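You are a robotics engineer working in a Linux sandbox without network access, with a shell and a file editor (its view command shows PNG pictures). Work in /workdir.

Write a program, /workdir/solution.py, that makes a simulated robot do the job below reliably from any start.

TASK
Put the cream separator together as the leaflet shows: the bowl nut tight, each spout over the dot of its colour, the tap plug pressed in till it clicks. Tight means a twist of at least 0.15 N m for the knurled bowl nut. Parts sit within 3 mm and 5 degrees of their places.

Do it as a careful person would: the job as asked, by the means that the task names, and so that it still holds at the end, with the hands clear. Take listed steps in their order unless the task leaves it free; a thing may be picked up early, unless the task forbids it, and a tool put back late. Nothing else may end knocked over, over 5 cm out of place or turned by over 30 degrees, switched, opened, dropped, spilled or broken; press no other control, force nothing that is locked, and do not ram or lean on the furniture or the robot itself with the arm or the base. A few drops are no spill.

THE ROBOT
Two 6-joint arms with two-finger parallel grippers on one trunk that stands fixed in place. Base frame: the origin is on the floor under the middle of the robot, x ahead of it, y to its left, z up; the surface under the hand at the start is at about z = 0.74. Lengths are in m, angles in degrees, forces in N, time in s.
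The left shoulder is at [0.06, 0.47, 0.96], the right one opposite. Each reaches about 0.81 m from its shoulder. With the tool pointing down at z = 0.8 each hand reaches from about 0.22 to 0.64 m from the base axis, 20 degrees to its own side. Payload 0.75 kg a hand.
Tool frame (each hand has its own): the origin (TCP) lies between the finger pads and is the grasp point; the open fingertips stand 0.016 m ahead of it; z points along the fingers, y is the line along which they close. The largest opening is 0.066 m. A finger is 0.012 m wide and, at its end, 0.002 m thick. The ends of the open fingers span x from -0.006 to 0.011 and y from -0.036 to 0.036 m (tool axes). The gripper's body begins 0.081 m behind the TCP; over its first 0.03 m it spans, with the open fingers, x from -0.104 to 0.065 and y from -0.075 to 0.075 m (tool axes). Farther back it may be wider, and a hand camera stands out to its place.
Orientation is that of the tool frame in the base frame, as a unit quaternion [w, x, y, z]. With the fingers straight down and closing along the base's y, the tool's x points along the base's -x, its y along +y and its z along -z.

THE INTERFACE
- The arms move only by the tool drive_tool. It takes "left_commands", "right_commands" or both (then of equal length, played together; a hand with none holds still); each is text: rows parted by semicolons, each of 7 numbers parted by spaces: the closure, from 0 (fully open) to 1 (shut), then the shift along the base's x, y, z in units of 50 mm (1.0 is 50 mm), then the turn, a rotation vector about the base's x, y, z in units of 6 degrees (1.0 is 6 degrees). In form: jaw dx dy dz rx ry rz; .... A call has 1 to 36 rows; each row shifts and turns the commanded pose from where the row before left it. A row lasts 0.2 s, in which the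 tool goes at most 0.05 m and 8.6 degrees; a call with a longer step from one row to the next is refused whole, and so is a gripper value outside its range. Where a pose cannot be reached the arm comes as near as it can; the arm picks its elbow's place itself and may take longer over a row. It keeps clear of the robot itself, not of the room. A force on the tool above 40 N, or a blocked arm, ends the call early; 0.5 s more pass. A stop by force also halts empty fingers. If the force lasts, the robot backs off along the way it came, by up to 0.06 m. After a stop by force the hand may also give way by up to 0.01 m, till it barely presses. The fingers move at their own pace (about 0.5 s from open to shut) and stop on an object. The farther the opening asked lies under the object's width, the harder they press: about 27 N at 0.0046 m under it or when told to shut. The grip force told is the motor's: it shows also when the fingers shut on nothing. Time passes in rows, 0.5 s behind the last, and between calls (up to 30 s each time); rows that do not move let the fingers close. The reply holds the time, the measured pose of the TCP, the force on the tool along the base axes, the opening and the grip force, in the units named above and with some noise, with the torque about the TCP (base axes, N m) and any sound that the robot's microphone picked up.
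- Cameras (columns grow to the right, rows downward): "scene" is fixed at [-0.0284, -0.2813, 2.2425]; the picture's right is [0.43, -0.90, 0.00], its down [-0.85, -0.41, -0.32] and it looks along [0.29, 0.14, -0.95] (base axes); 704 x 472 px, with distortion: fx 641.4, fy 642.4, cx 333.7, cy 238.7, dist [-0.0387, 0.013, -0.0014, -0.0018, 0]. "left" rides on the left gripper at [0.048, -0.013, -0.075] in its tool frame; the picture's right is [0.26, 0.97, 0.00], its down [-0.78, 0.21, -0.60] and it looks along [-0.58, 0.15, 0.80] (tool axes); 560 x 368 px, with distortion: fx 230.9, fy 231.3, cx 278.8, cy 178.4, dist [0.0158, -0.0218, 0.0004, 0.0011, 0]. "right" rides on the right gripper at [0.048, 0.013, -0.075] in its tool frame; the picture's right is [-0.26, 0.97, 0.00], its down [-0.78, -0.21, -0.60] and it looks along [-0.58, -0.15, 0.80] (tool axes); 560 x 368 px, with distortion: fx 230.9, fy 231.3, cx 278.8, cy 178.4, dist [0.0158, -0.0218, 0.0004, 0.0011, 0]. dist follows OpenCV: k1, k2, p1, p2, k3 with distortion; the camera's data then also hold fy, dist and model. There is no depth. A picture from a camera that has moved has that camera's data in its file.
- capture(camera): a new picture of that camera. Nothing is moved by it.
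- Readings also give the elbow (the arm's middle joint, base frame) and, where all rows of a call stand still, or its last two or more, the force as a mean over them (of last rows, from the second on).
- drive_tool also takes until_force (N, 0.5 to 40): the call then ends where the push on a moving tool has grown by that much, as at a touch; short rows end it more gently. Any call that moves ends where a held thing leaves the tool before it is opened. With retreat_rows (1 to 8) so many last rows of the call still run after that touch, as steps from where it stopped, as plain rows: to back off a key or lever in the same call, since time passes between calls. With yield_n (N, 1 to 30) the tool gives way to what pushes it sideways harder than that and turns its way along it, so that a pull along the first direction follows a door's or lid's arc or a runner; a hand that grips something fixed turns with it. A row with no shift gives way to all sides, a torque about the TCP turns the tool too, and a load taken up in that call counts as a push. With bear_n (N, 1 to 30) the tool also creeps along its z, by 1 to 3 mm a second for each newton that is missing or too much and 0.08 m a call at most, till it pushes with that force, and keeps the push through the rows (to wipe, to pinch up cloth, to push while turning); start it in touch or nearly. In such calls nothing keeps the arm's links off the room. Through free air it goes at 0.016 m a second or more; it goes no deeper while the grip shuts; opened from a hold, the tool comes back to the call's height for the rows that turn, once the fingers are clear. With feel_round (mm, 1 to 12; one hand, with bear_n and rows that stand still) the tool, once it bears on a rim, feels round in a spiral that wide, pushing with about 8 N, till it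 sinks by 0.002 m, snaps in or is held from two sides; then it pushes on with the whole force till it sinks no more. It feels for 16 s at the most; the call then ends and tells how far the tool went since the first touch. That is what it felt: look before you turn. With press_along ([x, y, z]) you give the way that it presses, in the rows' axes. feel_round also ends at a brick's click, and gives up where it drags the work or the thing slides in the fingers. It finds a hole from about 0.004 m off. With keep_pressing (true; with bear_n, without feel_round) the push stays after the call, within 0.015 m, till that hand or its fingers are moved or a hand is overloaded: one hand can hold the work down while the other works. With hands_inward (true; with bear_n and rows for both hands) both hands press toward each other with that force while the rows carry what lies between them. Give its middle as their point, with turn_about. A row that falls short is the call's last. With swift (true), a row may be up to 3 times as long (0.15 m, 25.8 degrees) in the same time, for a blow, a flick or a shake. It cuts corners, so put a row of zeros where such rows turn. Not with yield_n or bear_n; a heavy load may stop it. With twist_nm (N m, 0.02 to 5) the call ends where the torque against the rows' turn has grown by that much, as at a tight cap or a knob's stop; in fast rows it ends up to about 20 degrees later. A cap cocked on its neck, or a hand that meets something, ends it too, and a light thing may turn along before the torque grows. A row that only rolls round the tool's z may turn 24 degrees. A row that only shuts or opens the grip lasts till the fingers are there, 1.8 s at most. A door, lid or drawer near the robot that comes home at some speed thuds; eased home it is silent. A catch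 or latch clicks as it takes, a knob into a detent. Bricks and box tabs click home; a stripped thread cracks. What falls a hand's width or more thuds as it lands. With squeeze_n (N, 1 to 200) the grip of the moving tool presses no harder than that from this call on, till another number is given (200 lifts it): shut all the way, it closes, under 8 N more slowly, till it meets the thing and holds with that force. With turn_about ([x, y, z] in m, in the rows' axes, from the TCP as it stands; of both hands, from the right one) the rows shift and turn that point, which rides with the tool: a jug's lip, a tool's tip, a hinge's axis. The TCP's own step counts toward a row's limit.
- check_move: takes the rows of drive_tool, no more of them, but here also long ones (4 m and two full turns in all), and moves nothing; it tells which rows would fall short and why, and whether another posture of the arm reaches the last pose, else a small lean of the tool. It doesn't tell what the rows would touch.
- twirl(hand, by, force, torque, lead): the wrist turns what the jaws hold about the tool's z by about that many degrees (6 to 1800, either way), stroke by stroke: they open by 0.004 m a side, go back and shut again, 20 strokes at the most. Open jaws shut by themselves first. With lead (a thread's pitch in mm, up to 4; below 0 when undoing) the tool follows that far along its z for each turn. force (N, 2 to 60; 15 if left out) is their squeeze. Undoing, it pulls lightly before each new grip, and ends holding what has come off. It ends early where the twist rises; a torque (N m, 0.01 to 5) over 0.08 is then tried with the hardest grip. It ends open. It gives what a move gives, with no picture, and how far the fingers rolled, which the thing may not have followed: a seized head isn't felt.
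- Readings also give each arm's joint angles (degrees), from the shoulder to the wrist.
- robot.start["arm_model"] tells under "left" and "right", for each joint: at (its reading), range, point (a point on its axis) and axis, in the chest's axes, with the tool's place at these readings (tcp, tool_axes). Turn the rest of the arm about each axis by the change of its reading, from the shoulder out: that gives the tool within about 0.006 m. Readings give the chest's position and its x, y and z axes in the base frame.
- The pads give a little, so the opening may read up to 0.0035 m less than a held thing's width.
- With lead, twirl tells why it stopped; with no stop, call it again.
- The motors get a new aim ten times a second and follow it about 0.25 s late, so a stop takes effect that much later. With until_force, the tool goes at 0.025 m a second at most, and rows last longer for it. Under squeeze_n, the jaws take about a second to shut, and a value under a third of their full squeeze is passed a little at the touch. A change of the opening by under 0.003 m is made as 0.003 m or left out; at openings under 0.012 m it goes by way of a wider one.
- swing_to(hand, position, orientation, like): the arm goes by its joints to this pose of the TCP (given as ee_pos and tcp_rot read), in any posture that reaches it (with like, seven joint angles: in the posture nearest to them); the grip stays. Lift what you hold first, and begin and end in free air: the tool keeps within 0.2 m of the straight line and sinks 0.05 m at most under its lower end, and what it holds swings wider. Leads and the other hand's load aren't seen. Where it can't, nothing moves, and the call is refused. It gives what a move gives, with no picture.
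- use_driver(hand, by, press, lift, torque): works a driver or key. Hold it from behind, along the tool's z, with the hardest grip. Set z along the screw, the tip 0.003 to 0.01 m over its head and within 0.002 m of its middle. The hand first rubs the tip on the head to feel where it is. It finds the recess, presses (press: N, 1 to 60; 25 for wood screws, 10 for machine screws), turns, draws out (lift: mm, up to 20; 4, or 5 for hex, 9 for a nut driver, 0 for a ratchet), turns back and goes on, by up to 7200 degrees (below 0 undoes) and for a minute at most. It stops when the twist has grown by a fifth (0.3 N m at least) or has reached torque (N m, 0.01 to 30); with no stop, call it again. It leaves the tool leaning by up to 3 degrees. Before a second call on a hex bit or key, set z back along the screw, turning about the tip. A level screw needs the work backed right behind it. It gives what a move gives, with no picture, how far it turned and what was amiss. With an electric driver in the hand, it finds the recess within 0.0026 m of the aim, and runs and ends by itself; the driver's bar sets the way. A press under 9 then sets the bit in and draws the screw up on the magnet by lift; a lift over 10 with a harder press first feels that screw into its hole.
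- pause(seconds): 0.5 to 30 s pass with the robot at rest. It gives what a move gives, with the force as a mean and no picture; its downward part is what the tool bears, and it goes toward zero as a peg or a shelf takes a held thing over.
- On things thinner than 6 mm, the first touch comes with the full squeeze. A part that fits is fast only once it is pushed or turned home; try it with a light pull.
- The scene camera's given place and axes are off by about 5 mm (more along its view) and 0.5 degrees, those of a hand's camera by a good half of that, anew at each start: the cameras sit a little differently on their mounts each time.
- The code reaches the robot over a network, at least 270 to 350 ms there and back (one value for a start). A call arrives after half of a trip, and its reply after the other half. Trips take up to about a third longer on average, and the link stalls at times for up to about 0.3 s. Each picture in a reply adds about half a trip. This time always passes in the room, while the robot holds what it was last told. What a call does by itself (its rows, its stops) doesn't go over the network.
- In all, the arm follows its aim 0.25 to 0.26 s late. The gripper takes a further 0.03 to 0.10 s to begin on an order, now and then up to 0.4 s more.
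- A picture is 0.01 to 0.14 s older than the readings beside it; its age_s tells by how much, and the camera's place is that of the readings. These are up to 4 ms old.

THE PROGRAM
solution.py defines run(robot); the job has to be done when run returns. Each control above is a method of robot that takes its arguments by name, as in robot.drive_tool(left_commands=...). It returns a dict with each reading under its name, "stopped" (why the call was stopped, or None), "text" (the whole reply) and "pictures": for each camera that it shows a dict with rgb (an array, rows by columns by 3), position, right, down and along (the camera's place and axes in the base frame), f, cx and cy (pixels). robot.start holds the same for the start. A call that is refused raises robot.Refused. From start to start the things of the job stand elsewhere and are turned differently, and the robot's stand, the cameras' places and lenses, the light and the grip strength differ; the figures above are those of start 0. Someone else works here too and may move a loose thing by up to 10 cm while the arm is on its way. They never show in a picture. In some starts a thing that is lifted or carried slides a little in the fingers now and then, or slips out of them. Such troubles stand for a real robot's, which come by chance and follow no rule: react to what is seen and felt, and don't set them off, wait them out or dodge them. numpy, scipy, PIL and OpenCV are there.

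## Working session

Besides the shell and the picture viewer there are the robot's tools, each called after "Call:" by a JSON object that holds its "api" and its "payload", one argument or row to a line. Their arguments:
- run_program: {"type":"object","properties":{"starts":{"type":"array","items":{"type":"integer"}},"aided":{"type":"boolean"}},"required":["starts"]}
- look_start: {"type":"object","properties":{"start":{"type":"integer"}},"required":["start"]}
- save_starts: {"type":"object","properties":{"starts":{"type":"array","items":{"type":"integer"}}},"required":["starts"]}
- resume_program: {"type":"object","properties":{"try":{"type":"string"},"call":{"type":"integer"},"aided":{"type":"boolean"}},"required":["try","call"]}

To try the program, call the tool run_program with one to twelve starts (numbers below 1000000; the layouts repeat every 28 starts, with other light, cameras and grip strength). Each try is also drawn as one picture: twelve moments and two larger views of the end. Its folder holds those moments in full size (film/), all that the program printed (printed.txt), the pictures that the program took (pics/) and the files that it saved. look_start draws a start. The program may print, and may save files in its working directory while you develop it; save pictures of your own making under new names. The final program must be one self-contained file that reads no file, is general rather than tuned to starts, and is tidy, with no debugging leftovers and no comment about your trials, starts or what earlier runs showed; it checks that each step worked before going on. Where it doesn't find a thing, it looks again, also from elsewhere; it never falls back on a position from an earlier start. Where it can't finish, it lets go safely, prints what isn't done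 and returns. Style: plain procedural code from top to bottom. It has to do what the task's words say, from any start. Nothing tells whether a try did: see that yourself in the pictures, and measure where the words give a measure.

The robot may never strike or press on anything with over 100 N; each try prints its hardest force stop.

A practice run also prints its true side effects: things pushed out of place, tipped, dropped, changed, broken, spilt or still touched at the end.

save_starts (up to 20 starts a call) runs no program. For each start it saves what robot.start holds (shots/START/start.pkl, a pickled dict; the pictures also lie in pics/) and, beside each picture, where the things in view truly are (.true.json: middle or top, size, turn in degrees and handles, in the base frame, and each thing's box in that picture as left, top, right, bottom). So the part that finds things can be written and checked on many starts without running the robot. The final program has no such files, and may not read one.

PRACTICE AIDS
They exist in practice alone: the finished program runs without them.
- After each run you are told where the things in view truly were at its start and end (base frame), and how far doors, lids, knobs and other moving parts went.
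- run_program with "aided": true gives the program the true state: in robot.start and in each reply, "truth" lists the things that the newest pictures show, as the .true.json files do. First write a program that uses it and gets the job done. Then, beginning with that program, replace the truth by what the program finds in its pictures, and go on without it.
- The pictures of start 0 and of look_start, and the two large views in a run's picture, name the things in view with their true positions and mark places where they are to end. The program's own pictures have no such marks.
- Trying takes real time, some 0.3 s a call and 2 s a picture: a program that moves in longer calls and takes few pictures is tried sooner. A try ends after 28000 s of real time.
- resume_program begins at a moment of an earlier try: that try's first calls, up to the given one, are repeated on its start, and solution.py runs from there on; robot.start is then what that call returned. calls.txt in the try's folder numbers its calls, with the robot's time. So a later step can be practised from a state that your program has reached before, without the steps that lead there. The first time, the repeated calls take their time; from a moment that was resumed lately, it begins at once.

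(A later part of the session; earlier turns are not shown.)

```bash
cd /workdir; cat src/g_room.py src/h_plan.py
```

```text
# ---------------------------------------------------------------- keeping clear

FIELD = 60

# Balls that fill a finger (x, distance from the pad, z, radius) and the rest of the hand (x, y, z, radius), in mm.
FINGER_BALLS = np.array([[1, 1, 14, 1.5], [7, 1.5, 15, 1.5], [-3, 3, 3, 3.5], [8, 4, 3, 4.5], [-9, 7, -12, 6.5], [9, 9, -12, 8.5],
                         [-15, 10, -27, 9], [13, 14, -27, 12], [-21, 15, -43, 14], [17, 18, -43, 16], [-10, 18, -60, 19], [10, 18, -60, 19]]) * MM
HAND_BALLS = np.array([[x, y, -79, 21] for x in (-10, 10) for y in range(-60, 61, 24)] + [[36, 0, -84, 16], [54, -13, -79, 16], [54, 13, -79, 16],
                      [-78, 0, -114, 38], [-42, 0, -118, 26], [0, 0, -115, 38], [0, 0, -155, 38], [0, 0, -200, 45]]) * MM
FOREARM_BALLS = np.array([[0, 0, -behind, 46] for behind in range(0, 281, 40)]) * MM


def fixtures():
    """What stands up round the spindle: the stand's fittings, the leaflet, the jug and the wall."""
    if not known('stand'):
        return []
    stand = pose_of('stand')
    jug, wall = ((290, 430), (-560, -400), (0, 190)), ((440, 600), (-900, 900), (0, 900))
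    return [box(stand, *ranges) for ranges in FITTINGS + [jug, wall]] + STATE['leaflet']


def furniture():
    """The fixtures with the robot's deck, the stand's plate and the rack."""
    plate = [box(pose_of('stand'), *PLATE)] if known('stand') else []
    return fixtures() + plate + STATE['rack'] + [box(frame(), (-300, 190), (-620, 620), (0, 835))]


def distance_field(outline):
    """Distances from a solid of revolution on a 1 mm grid of radius and height."""
    corners = np.rint(np.r_[[[-0.002, outline[0, 1]]], outline, [[-0.002, outline[-1, 1]]]] / MM + [0, FIELD]).astype(np.int32)
    outside = np.ones(corners.max(0)[::-1] + FIELD, np.uint8)
    cv2.fillPoly(outside, [corners], 0)
    return (cv2.distanceTransform(outside, cv2.DIST_L2, 5) - cv2.distanceTransform(1 - outside, cv2.DIST_L2, 5)) * MM


FIELDS = {kind: [distance_field(solid['outline']) for solid in solids] for kind, solids in SHAPES.items()}


def gaps(poses, balls, skip=()):
    """For each pose of a set of balls, the least room between them and anything round about."""
    poses = np.asarray(poses)
    points = balls[:, :3] @ poses[:, :3, :3].transpose(0, 2, 1) + poses[:, None, :3, 3]
    low, high = points.min((0, 1)), points.max((0, 1))
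    room = points[..., 2] - TABLE
    for back, half in furniture():
        beyond = np.abs(carry(back, points)) - half
        room = np.minimum(room, np.linalg.norm(np.maximum(beyond, 0), axis=-1) + np.minimum(beyond.max(-1), 0))
    for name, thing in THINGS.items():
        T = pose_of(name)
        far = np.linalg.norm(T[:3, 3] - np.clip(T[:3, 3], low, high)) > REACH[thing['kind']] + FIELD * MM
        if name in skip or thing['lost'] or thing['parent'] in ARMS or far:
            continue
        for solid, field in zip(SHAPES[thing['kind']], FIELDS[thing['kind']]):
            x, y, z = np.moveaxis(carry(invert(T @ solid['place']), points) / MM, -1, 0)
            rows = np.clip(z + FIELD + 0.5, 0, field.shape[0] - 1).astype(int)
            columns = np.minimum(np.hypot(x, y) + 0.5, field.shape[1] - 1).astype(int)
            distance = field[rows, columns]
            room = np.minimum(room, np.where(distance < (FIELD - 3) * MM, distance, 1))
    return (room - balls[:, 3]).min(1)


def apart(poses, balls, other_poses, other_balls):
    """The least room between two sets of balls, for each pair of their poses."""
    mine = np.concatenate([carry(T, balls[:, :3]) for T in poses])
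    room = [(cdist(mine, carry(T, other_balls[:, :3])) - other_balls[:, 3]).min(1) for T in other_poses]
    return (np.reshape(room, (len(other_poses), len(poses), -1)) - balls[:, 3]).min(2).T


def forearm_pose(hand, q):
    """A frame at the wrist whose z runs along the forearm, away from the elbow."""
    return frame(linkage(hand, q)[2][3], about_z(q[0]) @ about_y(q[1] + q[2]))


def arm_parts(hand, joints):
    return ([tool_pose(hand, q) for q in joints], moving_balls(hand)), ([forearm_pose(hand, q) for q in joints], FOREARM_BALLS)


def arm_room(hand, joints):
    """The least room round the hand, its load and the forearm at each posture."""
    return np.min([gaps(*part) for part in arm_parts(hand, joints)], axis=0)


def arms_apart(hand, joints, other_joints):
    """The least room between one arm at each posture and the other at any of its postures."""
    pairs = itertools.product(arm_parts(hand, joints), arm_parts(other_hand(hand), other_joints))
    return np.min([apart(*mine, *theirs) for mine, theirs in pairs], axis=(0, 2))


def other_hand(hand):
    return 'left' if hand == 'right' else 'right'


def hand_balls(width):
    fingers = FINGER_BALLS + [0, width / 2, 0, 0]
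    return np.r_[fingers, fingers * [1, -1, 1, 1], HAND_BALLS]


def thing_balls(kind, T):
    """Points all over a thing's surface."""
    angles, rings = np.arange(12) * np.pi / 6, []
    for solid in SHAPES[kind]:
        outline = np.r_[solid['outline'][:1] * [0.1, 1], solid['outline']]
        for a, b in zip(outline, outline[1:]):
            for r, z in np.linspace(a, b, int(np.hypot(*(b - a)) / 0.02) + 2)[1:]:
                rings.append(carry(T @ solid['place'], np.c_[r * np.cos(angles), r * np.sin(angles), np.full(12, z)]))
    return np.pad(np.concatenate(rings), ((0, 0), (0, 1)))


def held_by(hand):
    return next((name for name, thing in THINGS.items() if thing['parent'] == hand), None)


def moving_balls(hand):
    """The hand with what it holds."""
    name, balls = held_by(hand), hand_balls(max(ARMS[hand]['width'], OPENING * (1 - ARMS[hand]['jaw'])))
    return balls if name is None else np.r_[balls, thing_balls(THINGS[name]['kind'], THINGS[name]['T'])]


def note_rack():
    """The board, pegs and bars that the discs and the ring lie on stay obstacles when those are gone."""
    names = [name for name in DISCS + ['top disc', 'ring'] if not THINGS[name]['lost']]
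    places = np.array([pose_of(name)[:3, 3] * [1, 1, 0] + TABLE * UP for name in names])
    steps = (places[:, None] - places)[..., :2].reshape(-1, 2) @ [1, 1j]
    yaw = np.angle((steps[np.abs(np.abs(steps) - 0.09) < 0.015] ** 4).sum()) / 4
    STATE['rack'] = []
    for name, place in zip(names, places):
        place = frame(place, about_z(yaw))
        uprights = [((-20, -14), (-38, 38), (0, 18)), ((14, 20), (-38, 38), (0, 18))] if name == 'ring' else [((-8, 8), (-8, 8), (0, 46))]
        STATE['rack'] += [box(place, *ranges) for ranges in uprights + [((-46, 46), (-46, 46), (0, 8))]]


# ---------------------------------------------------------------- going places

def within_limits(q):
    return q is not None and (q > JOINT_LOW).all() and (q < JOINT_HIGH).all()


def eased(count):
    """Parts of a way for so many rows, with a soft start and a softer end."""
    speeds = np.minimum(np.minimum(np.arange(1, count + 1) / 2, np.arange(count, 0, -1) / 3), 1)
    return np.cumsum(speeds) / speeds.sum()


def line(hand, T, pace=0.012, start=None):
    """Joint readings along the straight way to a pose, as far as it can be reached."""
    start = tool_pose(hand) if start is None else start
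    step = difference(T, start)
    length = max(np.linalg.norm(step[:3]), 0.2 * np.linalg.norm(step[3:]))
    path = []
    for part in eased(int(length / pace) + (3 if length > pace else 1)):
        q = readings_for(hand, nudged(start, part * step))
        if q is None or q[2] < JOINT_LOW[2] - 6 * DEG or np.abs(q - (path or [ARMS[hand]['q']])[-1]).max() > 40 * DEG:
            break
        path.append(q)
    return path


def move(hand, path, **options):
    demand(path, 'the arm cannot reach there')
    reply = follow(hand, path, **options)
    demand(not reply['stopped'], reply['stopped'])


def glide(hand, T, pace=0.012):
    move(hand, line(hand, T, pace))


def settle(hand, T, point, sideways, upward):
    """Corrects the hand till a point of it is that near its place, or as low as what lies under it allows."""
    for attempt in range(7):
        if ARMS[hand]['borne'] > 16:
            relax(hand)
            T = shifted(T, (tool_pose(hand)[2, 3] + 0.5 * MM - T[2, 3]) * UP)
        amiss = carry(T, point) - carry(tool_pose(hand), point)
        level = abs(amiss[2]) < upward * (1 + attempt / 6)
        if attempt == 6 or level and np.linalg.norm(amiss[:2]) < sideways * (1 + attempt / 6):
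            return
        glide(hand, shifted(T, -amiss[2] * UP) if level else T)


def bent_way(hand, end, bends):
    """The joints' way to a posture, bent near its start and near its end, and how much room it lacks at worst."""
    start, t = ARMS[hand]['q'], np.linspace(0, 1, 41)[:, None]
    path = start + (end - start) * t * t * (3 - 2 * t) + 3 * t * (1 - t) * ((1 - t) * bends[0] + t * bends[1])
    if (path < np.min([JOINT_LOW, start, end], 0) - DEG).any() or (path > np.max([JOINT_HIGH, start, end], 0) + DEG).any():
        return path, np.inf, bends
    gone = distances_along(hand, path)
    room = np.minimum(arm_room(hand, path), arms_apart(hand, path, [ARMS[other_hand(hand)]['q']]))
    wanted = np.minimum(np.minimum(room[0] + 0.25 * gone, room[-1] + 0.25 * (gone[-1] - gone)) - 4 * MM, 25 * MM)
    return path, (wanted - room).max(), bends


def arch(hand, end, trials=0):
    """A way to a posture that arches as high as the things on it call for; where that fails, other bends are tried."""
    best, chance = (None, np.inf, None), np.random.default_rng(0)
    for lift in np.array([0, 5, 10, 16, 24, 34, 46, 60]) * DEG:
        if best[1] > 0:
            best = min(best, bent_way(hand, end, np.array([[0, -lift, 0, 0, 0, 0]] * 2)), key=lambda way: way[1])
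    for _ in range(trials):
        if best[1] > 3 * MM:
            bends = 0.9 * best[2] + chance.normal(size=(2, 6)) * chance.uniform(2, 12) * DEG
            best = min(best, bent_way(hand, end, bends), key=lambda way: way[1])
    return best[:2]


def distances_along(hand, path):
    places = np.array([forward(hand, q)[:3, 3] for q in path])
    return np.r_[0, np.cumsum(np.linalg.norm(np.diff(places, axis=0), axis=1))]


def travel(hand, T):
    """Goes to a pose by the joints."""
    end = readings_for(hand, T)
    demand(end is not None, 'the arm cannot reach there')
    path, lacking = arch(hand, end, 300)
    record('travel', hand, lacking, 0)  #dbg
    demand(lacking < 20 * MM, 'there is no clear way')
    steps = np.maximum(np.diff(distances_along(hand, path)) / 0.03, np.abs(np.diff(path, axis=0)).max(1) / (5 * DEG))
    effort = np.r_[0, np.cumsum(steps + 1e-6)]
    parts = eased(int(effort[-1]) + 3) * effort[-1]
    move(hand, list(np.array([np.interp(parts, effort, joint) for joint in path.T]).T))


def set_jaw(hand, width, **options):
    arm = ARMS[hand]
    arm['jaw'] = float(np.clip(1 - width / OPENING, 0, 1))
    return send(hand, [arm['aim']] * 2, **options)


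def relax(hand):
    """Takes the motors' aims back to where the joints are, so that the hand no longer presses."""
    arm = ARMS[hand]
    arm['way'] = np.zeros(6)
    return send(hand, [arm['q'] + lead(hand, arm['q'], arm['way'])] * 2)


def press(hand, q, point, force, shift):
    """From the posture q, pushes down on a point with so many newtons and moves it sideways by a shift."""
    arm, J = ARMS[hand], jacobian(hand, q, point)
    torques = J[:3].T @ (-force * UP)
    bent = q + torques / STIFFNESS + np.linalg.solve(J, np.r_[shift, 0, 0, 0])
    way, arm['way'] = np.sign(torques) * (np.abs(torques) > 0.03 * force), np.zeros(6)
    full = bent + lead(hand, q, way)
    return send(hand, [(arm['aim'] + full) / 2, full, full, full, bent + lead(hand, q, arm['way'])])


def park(hand):
    home = frame([0.36, 0.45 * SIDE[hand], 1.03], leaning(0, 10 * DEG))
    if np.linalg.norm(tool_pose(hand)[:3, 3] - home[:3, 3]) > 0.08:
        travel(hand, home)


def make_way(hand, poses):
    """Takes the other arm back if it stands near these poses or the way to the first of them."""
    joints = [q for q in (readings_for(hand, T) for T in poses) if q is not None]
    other = other_hand(hand)
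    if joints and arms_apart(hand, joints + list(arch(hand, joints[0])[0][10:]), [ARMS[other]['q']]).min() < 0.022:
        park(other)


# ---------------------------------------------------------------- choosing grips

# Where a part is held (radius, height) and how far along the pads; the opening to come with, to hold and to let go, in mm;
# and how far the fingers may lean from the part's axis, in degrees. A part's later grips are makeshifts.
Grip = collections.namedtuple('Grip', 'radius height along opening width release tilts', defaults=[range(0, 66, 5)])
DISC_GRIPS = [Grip(0, 1.5, 10, 66, 59, 66), Grip(0, 1.5, 14.5, 66, 59, 66, range(0, 26, 5))]
GRIPS = {'base': [Grip(0, 52, 4, 46, 15.6, 30)], 'ring': [Grip(32.4, 6.5, 11.5, 17, 5.3, 12.8)],
         'disc': DISC_GRIPS, 'top disc': DISC_GRIPS, 'hood': [Grip(0, 62, 10, 58, 32.4, 46)], 'nut': [Grip(0, 8, 11, 52, 28.4, 42)],
         'blue spout': [Grip(48.9, 54, 11, 26, 6.2, 28)], 'yellow spout': [Grip(48.9, 41, -2.5, 26, 6.2, 28)],
         'chamber': [Grip(48.9, 45, -2.5, 26, 6.2, 28)], 'float': [Grip(0, 21, 10, 34, 13.8, 26, range(0, 41, 5)), Grip(0, 21, 10, 34, 13.8, 26, (45, 50, 55))],
         'tank': [Grip(78.1, 77, -4.5, 24, 3.8, 26)],
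         'plug': [Grip(0, 73, 9, 40, 23.4, 37, range(30, 151, 10)), Grip(0, 43, 12, 36, 10.1, 24, range(50, 151, 10)),
                  Grip(0, 16, 13, 36, 15.2, 27, range(40, 151, 10))]}
PAD_X = 3.3 * MM
TURNS = [frame(R=about_z(angle)) for angle in np.arange(0, 360, 15) * DEG]


def pad_point(grip):
    return np.array([PAD_X, 0, grip.along * MM])


def grip_pose(grip, tilt, side=1):
    """The tool's pose in a part's frame."""
    R = leaning(0, tilt * DEG)
    return frame(np.array([0, side * grip.radius, grip.height]) * MM - R @ pad_point(grip), R)


def backed(T, distance):
    return shifted(T, -distance * T[:3, 2])


def posture_cost(q):
    if not within_limits(q):
        return np.inf
    stretch = (0.29 / np.sin((q[2] - ELBOW_BEND) / 2)) ** 2
    q = q / DEG
    return stretch + (max(35 - q[4], 0) / 20) ** 2 + (q[3] / 130) ** 4 + (q[5] / 150) ** 4 + (q[4] / 125) ** 8


def visit_costs(hand, skip, poses, rise, width):
    """How awkward it is to come to each pose along the fingers and to go up from it."""
    costs, stops, forearms = np.zeros(len(poses)), [], []
    for index, T in enumerate(poses):
        joints = []
        for stop in (T, backed(T, 0.05), shifted(T, rise * UP)):
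            if costs[index] < np.inf:
                joints.append(readings_for(hand, stop) if T[2, 2] < 0.2 else None)
                costs[index] = max(costs[index], posture_cost(joints[-1]))
        if costs[index] < np.inf:
            stops += [T, backed(T, 0.02), backed(T, 0.05), shifted(T, rise / 2 * UP), shifted(T, rise * UP)]
            forearms.append(forearm_pose(hand, joints[0]))
    if stops:
        room = gaps(stops, hand_balls(width), skip).reshape(len(forearms), -1).min(1)
        room = np.minimum(room, gaps(forearms, FOREARM_BALLS, skip) - 10 * MM)
        costs[costs < np.inf] += np.where(room > -2 * MM, 2 * np.exp(-np.maximum(room, -0.01) / (4 * MM)), np.inf)
    return costs


def all_holds(kind):
    """Every way of holding a part, each with the tool's poses all round the part's axis."""
    holds = []
    for (rank, grip), hand in itertools.product(enumerate(GRIPS[kind]), SIDE):
        for tilt, sign, side in itertools.product(grip.tilts, (1, -1), (1, -1) if grip.radius else (1,)):
            extra = 1.5 * rank + (0 if kind == 'plug' else ((sign * tilt - 25) / 35) ** 2)
            holds.append({'hand': hand, 'grip': grip, 'poses': [way @ grip_pose(grip, sign * tilt, side) for way in TURNS],
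                          'costs': np.full(len(TURNS), extra), 'cost': extra})
            holds[-1]['tilt'] = sign * tilt  #dbg
    return holds


def with_costs(name, hold, role, poses, costs):
    """Adds a visit to a hold. A round part can be picked and placed from different sides, a spout cannot."""
    if name not in DOTS:
        return dict(hold, cost=hold['cost'] + costs.min(), **{role: poses[costs.argmin()]})
    costs = hold['costs'] + costs
    return dict(hold, costs=costs, cost=costs.min(), pick=poses[costs.argmin()], place=poses[costs.argmin()])


def picking(name, holds, start, limit=np.inf):
    """Those holds that can take a part from a pose. The plug's shaft swings round between the shutting jaws."""
    able = []
    for hold in (hold for hold in holds if hold['cost'] < limit):
        grip = hold['grip']
        skews = np.array([0, -20, 20, -40, 40, -55, 55] if name == 'plug' and grip.height < 60 else [0])
        swings = [frame(grip.height * MM * UP, turn(skew * DEG * start[2, :3])) @ frame(-grip.height * MM * UP) for skew in skews]
        poses = [swing @ T for swing in swings for T in hold['poses']]
        costs = visit_costs(hold['hand'], [] if len(skews) > 1 else [name], [start @ T for T in poses],
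                            0.005 if name == 'plug' else 0.05, grip.opening * MM)
        able.append(with_costs(name, hold, 'pick', poses, costs + np.repeat(skews / 35, len(TURNS)) ** 2))
    return sorted((hold for hold in able if hold['cost'] < limit), key=lambda hold: hold['cost'])


def placing(name, holds, goal, rise, limit=np.inf):
    """Those holds that can bring a part down to a goal from so high, the best first."""
    able = [with_costs(name, hold, 'place', hold['poses'],
                       visit_costs(hold['hand'], [name], [goal @ T for T in hold['poses']], rise, hold['grip'].release * MM))
            for hold in holds if hold['cost'] < limit]
    return sorted((hold for hold in able if hold['cost'] < limit), key=lambda hold: hold['cost'])
```

```bash
cd /workdir; cat src/i_survey.py src/j_watch.py src/l_check.py
```

```text
# ---------------------------------------------------------------- looking round

SURVEY = ((0.27, 0.13, -5), (0.39, 0.13, 0), (0.47, 0.15, 10), (0.5, 0.42, 0), (0.38, 0.42, 0), (0.27, 0.42, -5))
SEARCH_ORDER = ['stand', 'blue spout', 'yellow spout', 'ring', 'top disc', 'tank', 'chamber'] + DISCS + ['hood', 'base', 'float', 'nut', 'holder']


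def coverage(view, spots):
    """Which places of a grid over the table lie well within a view."""
    points = carry(invert(camera_pose(view)), spots.reshape(-1, 3))
    shown = np.linalg.norm(points, axis=1) < 0.42
    shown[shown] = uncovered(view, None, points[shown])
    return cv2.blur(shown.reshape(spots.shape[:2]).astype(np.float32), (3, 3)) ** 3


def search(name, views=()):
    """Looks for a thing from one place after another, each time where most shows of what is still unseen."""
    spots, views = table_grid(0.03, 0.01), list(views)
    chances = np.exp(-(np.linalg.norm(spots - pose_of(name)[:3, 3], axis=-1) / 0.13) ** 2) + 0.02
    for view in views:
        chances *= 1 - 0.8 * coverage(view, spots)
    lookouts = []
    for hand, x, y, azimuth in itertools.product(SIDE, (0.27, 0.38, 0.49, 0.58), (-0.05, 0.1, 0.25, 0.42), (-70, -10, 50)):
        for z in (1.0, 1.12):
            T = frame([x, y * SIDE[hand], z], leaning(azimuth * SIDE[hand] * DEG, 5 * DEG))
            q = readings_for(hand, T)
            if posture_cost(q) < 5 and arm_room(hand, [q])[0] > 0.03:
                lookouts.append((hand, T, coverage(blank_view(hand, q), spots)))
                break
    for _ in range(10):
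        hand, T, shown = lookouts.pop(int(np.argmax([(chances * lookout[2]).sum() for lookout in lookouts])))
        make_way(hand, [T])
        ARMS[hand]['jaw'] = 0.0
        travel(hand, T)
        views.append(photograph(hand))
        track_neighbours(views[-1])
        note('search', name, hand, T[:3, 3] / MM)  #dbg
        if find(views, name, 0.52, True):
            note('found', name, pose_of(name)[:3, 3] / MM)  #dbg
            return True
        chances *= 1 - 0.8 * shown
    return False


def find_dots(views):
    """Turns the stand's frame to where its two coloured dots show."""
    yaws, votes = np.arange(-180, 180, 0.25) * DEG, 0
    patch = np.array([[x, y, 0] for x in range(-9, 10, 2) for y in range(-9, 10, 2) if np.hypot(x, y) < 9.3]) * MM
    for view in witnesses(views, 'stand'):
        let_wander(view['hand'], view['q'])
        fit = fit_pose(view, 'stand')
        for name in DOTS if fit and fit['quality'] > 0.5 else ():
            points = np.concatenate([carry(fit['T'], (DOTS[name] + patch) @ about_z(yaw).T) for yaw in yaws])
            shares = pixel_values(tint_map(view, TINT[name]), project(view, points)).reshape(len(yaws), -1).mean(1)
            middles = carry(fit['T'], [about_z(yaw) @ DOTS[name] for yaw in yaws])
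            votes += (shares * uncovered(view, 'stand', middles) * ~blocked('stand', fit['T'], middles)) ** 4
    demand(np.max(votes) > 0.3, 'the dots are nowhere to be seen')
    note('dots', float(yaws[np.argmax(votes)] / DEG), float(np.max(votes)))  #dbg
    THINGS['stand']['T'] = THINGS['stand']['T'] @ frame(R=about_z(yaws[np.argmax(votes)]))


def find_all(views):
    """Finds first what is plain to see and then, where that leaves room, the rest."""
    for name in SEARCH_ORDER + ['plug']:
        believe(name, frame([0.43, 0, TABLE]), np.zeros(6), kind='disc' if name in DISCS else name)
        THINGS[name]['lost'] = True
    demand(find(views, 'stand', 0.45) or search('stand', views), 'the stand is nowhere to be seen')
    find_leaflet(views)
    for least, name in itertools.product((0.6, 0.5), SEARCH_ORDER):
        if not known(name):
            find(views, name, least)
            note('find', name, least, known(name), pose_of(name)[:3, 3] / MM)  #dbg


def survey():
    """Photographs the whole table with both hands and finds every part."""
    views = []
    for hand in ('right', 'left'):
        park(other_hand(hand))
        for x, y, tilt in SURVEY:
            travel(hand, frame([x, y * SIDE[hand], 1.0], leaning(0, tilt * DEG)))
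            views.append(photograph(hand))
    learn_table_colour(views)
    find_all(views)
    for name in SEARCH_ORDER:
        if not known(name) and name != 'holder':
            demand(search(name, views), 'the %s is nowhere to be seen' % name)
    find_dots(views)
    find_leaflet(views)
    note_rack()
    demand(find_plug(views) or search('plug', views), 'the plug is nowhere to be seen')


# ---------------------------------------------------------------- watching the machine

# What a part goes onto; how high over the table its foot is when it is home, when it clears the machine,
# when it begins to fit and when it is let go; and how far off centre it may then be. All in mm.
Seat = collections.namedtuple('Seat', 'onto home clear entry release slack')
SEATS = {'base': Seat('stand', 88, 126, 112, 90.5, 2.5), 'ring': Seat('base', 92.8, 187, 99, 97, 1.2),
         **{name: Seat('base', 98 + 4 * index, 187, 151, 110 + 4 * index, 3) for index, name in enumerate(DISCS)},
         'top disc': Seat('base', 122, 187, 151, 130, 3), 'hood': Seat('base', 97.8, 187, 128, 100.5, 2.5),
         'nut': Seat('base', 173, 189, 175, 172.5, 1.2), 'blue spout': Seat('stand', 89, 190, 97, 93.5, 2.5),
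         'yellow spout': Seat('blue spout', 139, 190, 147, 143, 2.5), 'chamber': Seat('yellow spout', 173, 194, 181, 177, 2.5),
         'float': Seat('chamber', 184, 230, 190, 187, 1.8), 'tank': Seat('chamber', 211, 234, 219, 215, 2.5),
         'plug': Seat('tank', 223, 305, 237, 226.5, 2.5)}
CUPS = ['blue spout', 'yellow spout', 'chamber', 'tank']


def seat_of(name, height=None):
    """A part's pose when it is home, or straight above that. The cups have play and are kept toward the spindle."""
    stand, seat = pose_of('stand'), SEATS[name]
    below = pose_of(seat.onto)[:3, 3]
    rise = (seat.home if height is None else height) - (SEATS[seat.onto].home if seat.onto in SEATS else 0)
    inward = np.clip(stand[:2, 3] - below[:2], -0.4 * MM, 0.4 * MM) * (name in CUPS)
    yaw = np.arctan2(DOTS[name][1], DOTS[name][0]) if name in DOTS else 0
    return frame(below + np.r_[inward, rise * MM], stand[:3, :3] @ about_z(yaw))


def misfit(name):
    """How far a part is from home: sideways and upward in mm, tilted and turned in degrees."""
    T = invert(seat_of(name)) @ pose_of(name)
    turned = np.arctan2(T[1, 0], T[0, 0]) if name in DOTS else 0
    return np.array([np.hypot(*T[:2, 3]) / MM, T[2, 3] / MM, np.arccos(min(T[2, 2], 1)) / DEG, turned / DEG])


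def mounted(name):
    return known(name) and THINGS[name]['parent'] == 'stand'


def tower():
    """The stand and those parts on it that may still show."""
    parts = [name for name in SEATS if mounted(name)]
    cups = [name for name in parts if SEATS[name].onto not in ('stand', 'base') or name in DOTS]
    return ['stand'] + (cups if len(cups) > 1 else [name for name in parts if name == 'base' or name in parts[-2:]])


def shown_edges(view, name, T):
    """The edge points of a thing at the pose T that a view would show, in the thing's own frame."""
    seen = invert(camera_pose(view)) @ T
    points = visible_edges(view, THINGS[name]['kind'], seen, 8.0)[0]
    return points[uncovered(view, name, carry(seen, points))]


def pipe_merit(view, name, T=None):
    points = shown_edges(view, name, pose_of(name) if T is None else T)
    return np.log((np.hypot(points[:, 0], points[:, 1]) > 0.08).sum() + 2) + 0.5 * np.log(len(points) + 5)


def seat_merit(view, name):
    """How much a view shows of a part's seat, of the machine below it and of the spouts' pipes."""
    below = sum(len(shown_edges(view, part, pose_of(part))) for part in tower() if part != name)
    pipes = sum(pipe_merit(view, spout) for spout in DOTS if mounted(spout))
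    pipes += 2 * pipe_merit(view, name, seat_of(name, SEATS[name].entry)) if name in DOTS else 0
    return np.log(len(shown_edges(view, name, seat_of(name))) + 5) + 0.6 * np.log(below + 20) + 0.2 * pipes


def take_post(hand, middle, size, merit, busy=()):
    """Sends a hand where its view of a place has most merit, clear of the other hand and its poses of work."""
    other = other_hand(hand)
    busy_joints = [ARMS[other]['q']] + [q for q in (readings_for(other, T) for T in busy) if q is not None]
    ahead = np.arctan2(*(middle - shoulder(hand))[1::-1])
    posts = [tool_pose(hand)] if ARMS[hand]['jaw'] == 0 else []
    stays, ARMS[hand]['jaw'], choices = len(posts), 0.0, []
    for distance, tilt, azimuth in itertools.product((0.17, 0.23), (42, 26, 10, 58), (0, -25, 25, -55, 55)):
        R = leaning(ahead + azimuth * DEG, tilt * DEG)
        posts.append(frame(middle - R @ carry(camera_mount(hand), (distance + size) * np.array([0, -0.24, 0.97])), R))
    for index, T in enumerate(posts):
        if index - stays in (15, 20) and len(choices) > 4:
            break
        q = readings_for(hand, T)
        if posture_cost(q) < np.inf and arm_room(hand, [q])[0] > 0.02 and arms_apart(hand, [q], busy_joints)[0] > 0.026:
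            view = blank_view(hand, q)
            view['other_hand'] = (busy[0] if busy else tool_pose(other)), view['other_hand'][1]
            choices.append((merit(view) - 0.15 * posture_cost(q) + 0.35 * (index < stays), index))
    for _, index in sorted(choices, reverse=True):
        if index < stays:
            return
        if arch(hand, readings_for(hand, posts[index]))[1] < 6 * MM:
            note('post', hand, index, len(choices))  #dbg
            return travel(hand, posts[index])
    note('no post', hand)  #dbg
    park(hand)


def face_seat(hand, name, busy=()):
    size = max(footprint(name)[1], footprint(SEATS[name].onto)[1])
    take_post(hand, seat_of(name)[:3, 3] + 0.02 * UP, size, lambda view: seat_merit(view, name), busy)


def loosen(name, spread, pivot=None):
    """Allows for a thing having shifted by so much, and turned about a point, since it was last seen."""
    thing = THINGS[name]
    steps = np.eye(6) if pivot is None else step_twists(np.eye(3), pivot - thing['T'][:3, 3])
    STATE['P'][np.ix_(thing['slot'], thing['slot'])] += steps * np.square(spread) @ steps.T


def loosen_turn(name, angle, pivot):
    """Allows for a held thing having swung about a line through a point, along its own axis."""
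    thing = THINGS[name]
    step = step_twists(np.eye(3), pivot - thing['T'][:3, 3])[:, 3:] @ thing['T'][:3, 2] * angle
    STATE['P'][np.ix_(thing['slot'], thing['slot'])] += np.outer(step, step)


def loosen_cups():
    """Whatever touches the cups may slide them within their play and spin them."""
    for level, name in enumerate(filter(mounted, CUPS), 1):
        loosen(name, spread_of(0.45 * np.sqrt(level), 0.1, 0.1, 3 if name in DOTS else 0))


def hunt(view, name, pivot, least=0.45, shift=3, tip=4):
    """Fits a thing that may have shifted and tipped about a point by more than a single fit would find."""
    thing, start = THINGS[name], THINGS[name]['T']
    steps = step_twists(np.eye(3), pivot - start[:3, 3]) * np.repeat([shift * MM, tip * DEG], 3)
    loosen(name, np.repeat([1.2 * MM, 1.5 * DEG], 3), pivot)
    best = -np.inf, start
    for index, guess in enumerate(np.random.default_rng(0).normal(size=(60, 6)) @ steps.T):
        thing['T'] = nudged(start, guess) if index % 3 == 2 or 0 < index < 20 else nudged(best[1], 0.5 * guess * (index > 0))
        fit = fit_pose(view, name)
        if fit is not None and fit['shown'] > 0.2:
            T = thing['T'] @ invert(fit['prior']) @ fit['T']
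            strayed = np.linalg.norm(np.linalg.solve(steps, difference(T, start)))
            best = max(best, (fit['quality'] - 0.015 * strayed, T), key=lambda trial: trial[0])
    thing['T'] = best[1] if best[0] > least - 0.03 else start
    loosen(name, np.repeat([2 * MM, 2 * DEG], 3), pivot)
    return track(view, name, least, 1)


def view_machine(hand, skip=None):
    """Takes a picture and measures in it what shows of the machine."""
    view = photograph(hand)
    fits = [track(view, name) for name in tower() if name != skip]
    view['fits'] = [f and round(float(f['quality']), 2) for f in fits]  #dbg
    return view


def watch(hand, name):
    """Measures a part against the machine in one picture."""
    before = misfit(name)  #dbg
    view = view_machine(hand, name)
    fit = fit_pose(view, name)
    if fit and fit['count'] > 100 and fit['quality'] < 0.4:
        fit = hunt(view, name, THINGS[name]['T'][:3, 3], 0.5, 5)
        note('watch hunts', fit and fit['quality'])  #dbg
    else:
        fit = accept(view, name, fit, 0.4)
    note('watch', hand[0], name, fit and fit['quality'], view['fits'], before, misfit(name))  #dbg


# ---------------------------------------------------------------- checking and setting right

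FORK = 0.04
FINGERTIP = FINGER_EDGE[2] * [1, 0, 1]


def is_home(name):
    """Whether a part sits in its place. Till it is pressed, the plug stands loosely in the tap."""
    off, above, tilt, _ = misfit(name)
    limits = {'ring': (2.6, 2.6, 2.3), 'float': (2.8, 4, 5), 'plug': (4, 6, 18)}.get(name, (2.8, 2, 3))
    return mounted(name) and (np.abs([off, above, tilt]) < limits).all()


def inspect(name, hands=('left', 'right')):
    """Measures a part that has been let go on the machine, from both sides where there is any doubt; is it home?"""
    below = pose_of(SEATS[name].onto)
    T = frame(below[:3, 3], turn(np.cross(pose_of('stand')[:3, 2], below[:3, 2]))) @ frame(-below[:3, 3]) @ seat_of(name)
    believe(name, invert(pose_of('stand')) @ T, spread_of(1.5, 1.5, 4 if name == 'plug' else 1.5, 4 if name in DOTS else 0), 'stand')
    loosen_cups()
    seen = False
    for hand in hands:
        face_seat(hand, name)
        view = view_machine(hand, name)
        fit = name in DOTS and fit_pipe(view, name, 0.55) or track(view, name, 0.55) or hunt(view, name, THINGS[name]['T'][:3, 3], 0.45, 4, 6)
        seen = seen or fit is not None
        note('inspect', hand[0], name, fit and fit['quality'], view['fits'], misfit(name))  #dbg
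        if seen and is_home(name):
            break
    THINGS[name]['lost'] = not seen
    return is_home(name)


def fit_pipe(view, name, least=0.4):
    """Measures a spout with its turn, helped by its colour where it has swung far; None if the pipe does not show."""
    thing, start = THINGS[name], THINGS[name]['T']
    loosen_turn(name, 3 * DEG, start[:3, 3])
    swung, sureness = pipe_yaw(view, name, pose_of(name), 100)
    for yaw in [swung, 0] if sureness > 0.55 else [0]:
        thing['T'] = start @ frame(R=about_z(yaw))
        fit = fit_pose(view, name)
        note('pipe', view['hand'][0], name, yaw / DEG, float(sureness), fit and (round(float(fit['quality']), 2), len(fit['outlying']), round(float(fit['outlying'].sum()), 1)))  #dbg
        if fit and len(fit['outlying']) > 14 and fit['outlying'].mean() > 0.5 and accept(view, name, fit, least):
            note('turned', name, misfit(name))  #dbg
            return fit


def see_pipe(hand, name):
    return fit_pipe(view_machine(hand, name), name)


def seek_pipe(hands, name):
    """Measures a spout's turn from where the hands are, else from wherever its pipe shows best."""
    for hand, reach in itertools.product(hands, (None, 0.03, 0.11)):
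        if reach:
            take_post(hand, carry(pose_of(name), [0.06, 0, 0.03]), reach, lambda view: pipe_merit(view, name))
        if pipe_merit(blank_view(hand, ARMS[hand]['q'], ARMS[hand]['width']), name) > 4.7 and see_pipe(hand, name):
            return True
    return False


def measure_spout(name):
    """How many degrees a spout is off its dot. It is looked at first from the side that it points to."""
    demand(seek_pipe(sorted(SIDE, key=lambda hand: -SIDE[hand] * DOTS[name][1]), name), 'the pipe of the %s does not show' % name)
    return misfit(name)[3]


def orbit(hand, axis, grip, start, end, drop=0.0, pace=8 * DEG, **options):
    """Leads a grip round an upright axis from one angle to another."""
    parts = eased(int(abs(end - start) / pace) + 2)
    path = [readings_for(hand, axis @ frame(-part * drop * UP, about_z(start + part * (end - start))) @ grip) for part in parts]
    demand(all(q is not None for q in path), 'the arm cannot reach there')
    return follow(hand, path, **options)


def turn_spout(name, goal):
    """Straddles a spout's pipe with open fingers and pushes it with one of them toward an angle from its dot."""
    axis, turned, best = seat_of(name), misfit(name)[3] * DEG, (np.inf,)
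    for hand, tilt, aside, step in itertools.product(SIDE, range(0, 81, 10), np.array([0, -25, 25]) * DEG, (40 * DEG, 15 * DEG)):
        R = leaning(np.pi + aside, tilt * DEG)
        fork = frame(carry(SHAPES[name][1]['place'], 0.104 * UP) - R @ [PAD_X, 0, 8 * MM], R)
        play = np.sign(turned) * (FORK / 2 * np.cos(aside) - 9 * MM * abs(np.sin(aside)) - 7 * MM) / 0.11
        end = turned - np.clip(turned - goal, -step, step)
        poses = [axis @ frame(R=about_z(yaw)) @ fork for yaw in np.linspace(turned, end - play, 3)]
        cost = visit_costs(hand, [name], poses, 0.005, FORK).max() + abs(aside) / (15 * DEG) + abs(end - goal) / (10 * DEG)
        best = min(best, (cost, hand, fork, end, play), key=lambda choice: choice[0])
    demand(best[0] < np.inf, 'no hand reaches the pipe of the ' + name)
    _, hand, fork, end, play = best
    T = axis @ frame(R=about_z(turned)) @ fork
    note('turn spout', name, hand, turned / DEG, end / DEG, play / DEG, best[0])  #dbg
    ARMS[hand]['jaw'] = 1 - FORK / OPENING
    make_way(hand, [backed(T, 0.045), T, axis @ frame(R=about_z(end - play)) @ fork])
    travel(hand, backed(T, 0.045))
    see_pipe(hand, name)
    axis, turned = seat_of(name), misfit(name)[3] * DEG
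    glide(hand, axis @ frame(R=about_z(turned)) @ fork, 0.008)
    start, stop = turned, end - play
    for _ in range(3):
        reply = orbit(hand, axis, fork, start, stop, 0, 2 * DEG, free=False)
        demand(not reply['stopped'], reply['stopped'])
        THINGS[name]['T'] = THINGS[name]['T'] @ frame(R=about_z(end - misfit(name)[3] * DEG))
        loosen_cups()
        short = end - misfit(name)[3] * DEG if see_pipe(hand, name) else 0
        if not 1.5 * DEG < -short * np.sign(play) < 8 * DEG:
            break
        start, stop = stop, stop + short
    orbit(hand, axis, fork, stop, stop + 0.7 * play, 0, 2 * DEG, free=False)
    glide(hand, backed(tool_pose(hand), 0.045), 0.01)


def set_spouts():
    """Turns the spouts that are on the machine over their dots. The lower one takes the upper one along."""
    for attempt in range(8):
        turns = {name: measure_spout(name) for name in DOTS if mounted(name)}
        astray = [name for name in turns if abs(turns[name]) > 3.4 + 0.1 * attempt]
        if not astray:
            return
        apart = turns['blue spout'] - list(turns.values())[-1]
        turn_spout(astray[0], apart / 2 * DEG if abs(apart) < 4 and 'blue spout' in astray else 0)
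        demand(inspect(list(filter(mounted, CUPS))[-1]), 'a cup has jumped out of its seat')
    raise RuntimeError('a spout stays off its dot')


def clicked():
    return 'snap' in STATE['heard'] or 'click' in STATE['heard']


def press_plug():
    """Presses on the plug's head with shut fingertips, harder by steps, till it clicks."""
    head, best = lambda: carry(pose_of('plug'), 0.082 * UP), (np.inf,)
    demand(inspect('plug'), 'the plug does not stand in the tap')
    if clicked():
        return
    for hand, tilt, aside in itertools.product(SIDE, range(10, 61, 10), np.array([0, -20, 20]) * DEG):
        R = leaning(np.arctan2(*(head() - shoulder(hand))[1::-1]) + aside, tilt * DEG)
        cost = visit_costs(hand, ['plug'], [frame(head() - R @ FINGERTIP, R)], 0.03, 0)[0] + (tilt / 40) ** 2 + abs(aside) / (20 * DEG)
        best = min(best, (cost, hand, R), key=lambda choice: choice[0])
    demand(best[0] < np.inf, 'no hand reaches the plug')
    _, hand, R = best
    over = lambda height: frame(head() + height * UP - R @ FINGERTIP, R)
    note('press with', hand, best[0], float(np.arccos(-R[2, 2]) / DEG))  #dbg
    ARMS[hand]['jaw'] = 1.0
    make_way(hand, [over(0.03), over(0)])
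    travel(hand, over(0.03))
    view_machine(hand)
    glide(hand, over(6 * MM), 0.008)
    settle(hand, over(6 * MM), FINGERTIP, 2 * MM, 3 * MM)
    sink(hand, over(0))
    q, point, lean = ARMS[hand]['q'], head(), (seat_of('plug')[:3, 3] - head()) * [1, 1, 0]
    for force in range(5, 58, 4):
        reply = press(hand, q, point, force, lean * (force > 5))
        note('press', force, (carry(tool_pose(hand), FINGERTIP) - point) / MM, reply[hand + '_contact_force'], reply['stopped'], STATE['heard'])  #dbg
        if reply['stopped'] or clicked():
            break
    relax(hand)
    glide(hand, shifted(tool_pose(hand), 0.03 * UP), 0.008)
    demand(clicked(), 'the plug does not click')
    demand(inspect('tank'), 'a cup has jumped out of its seat')
```

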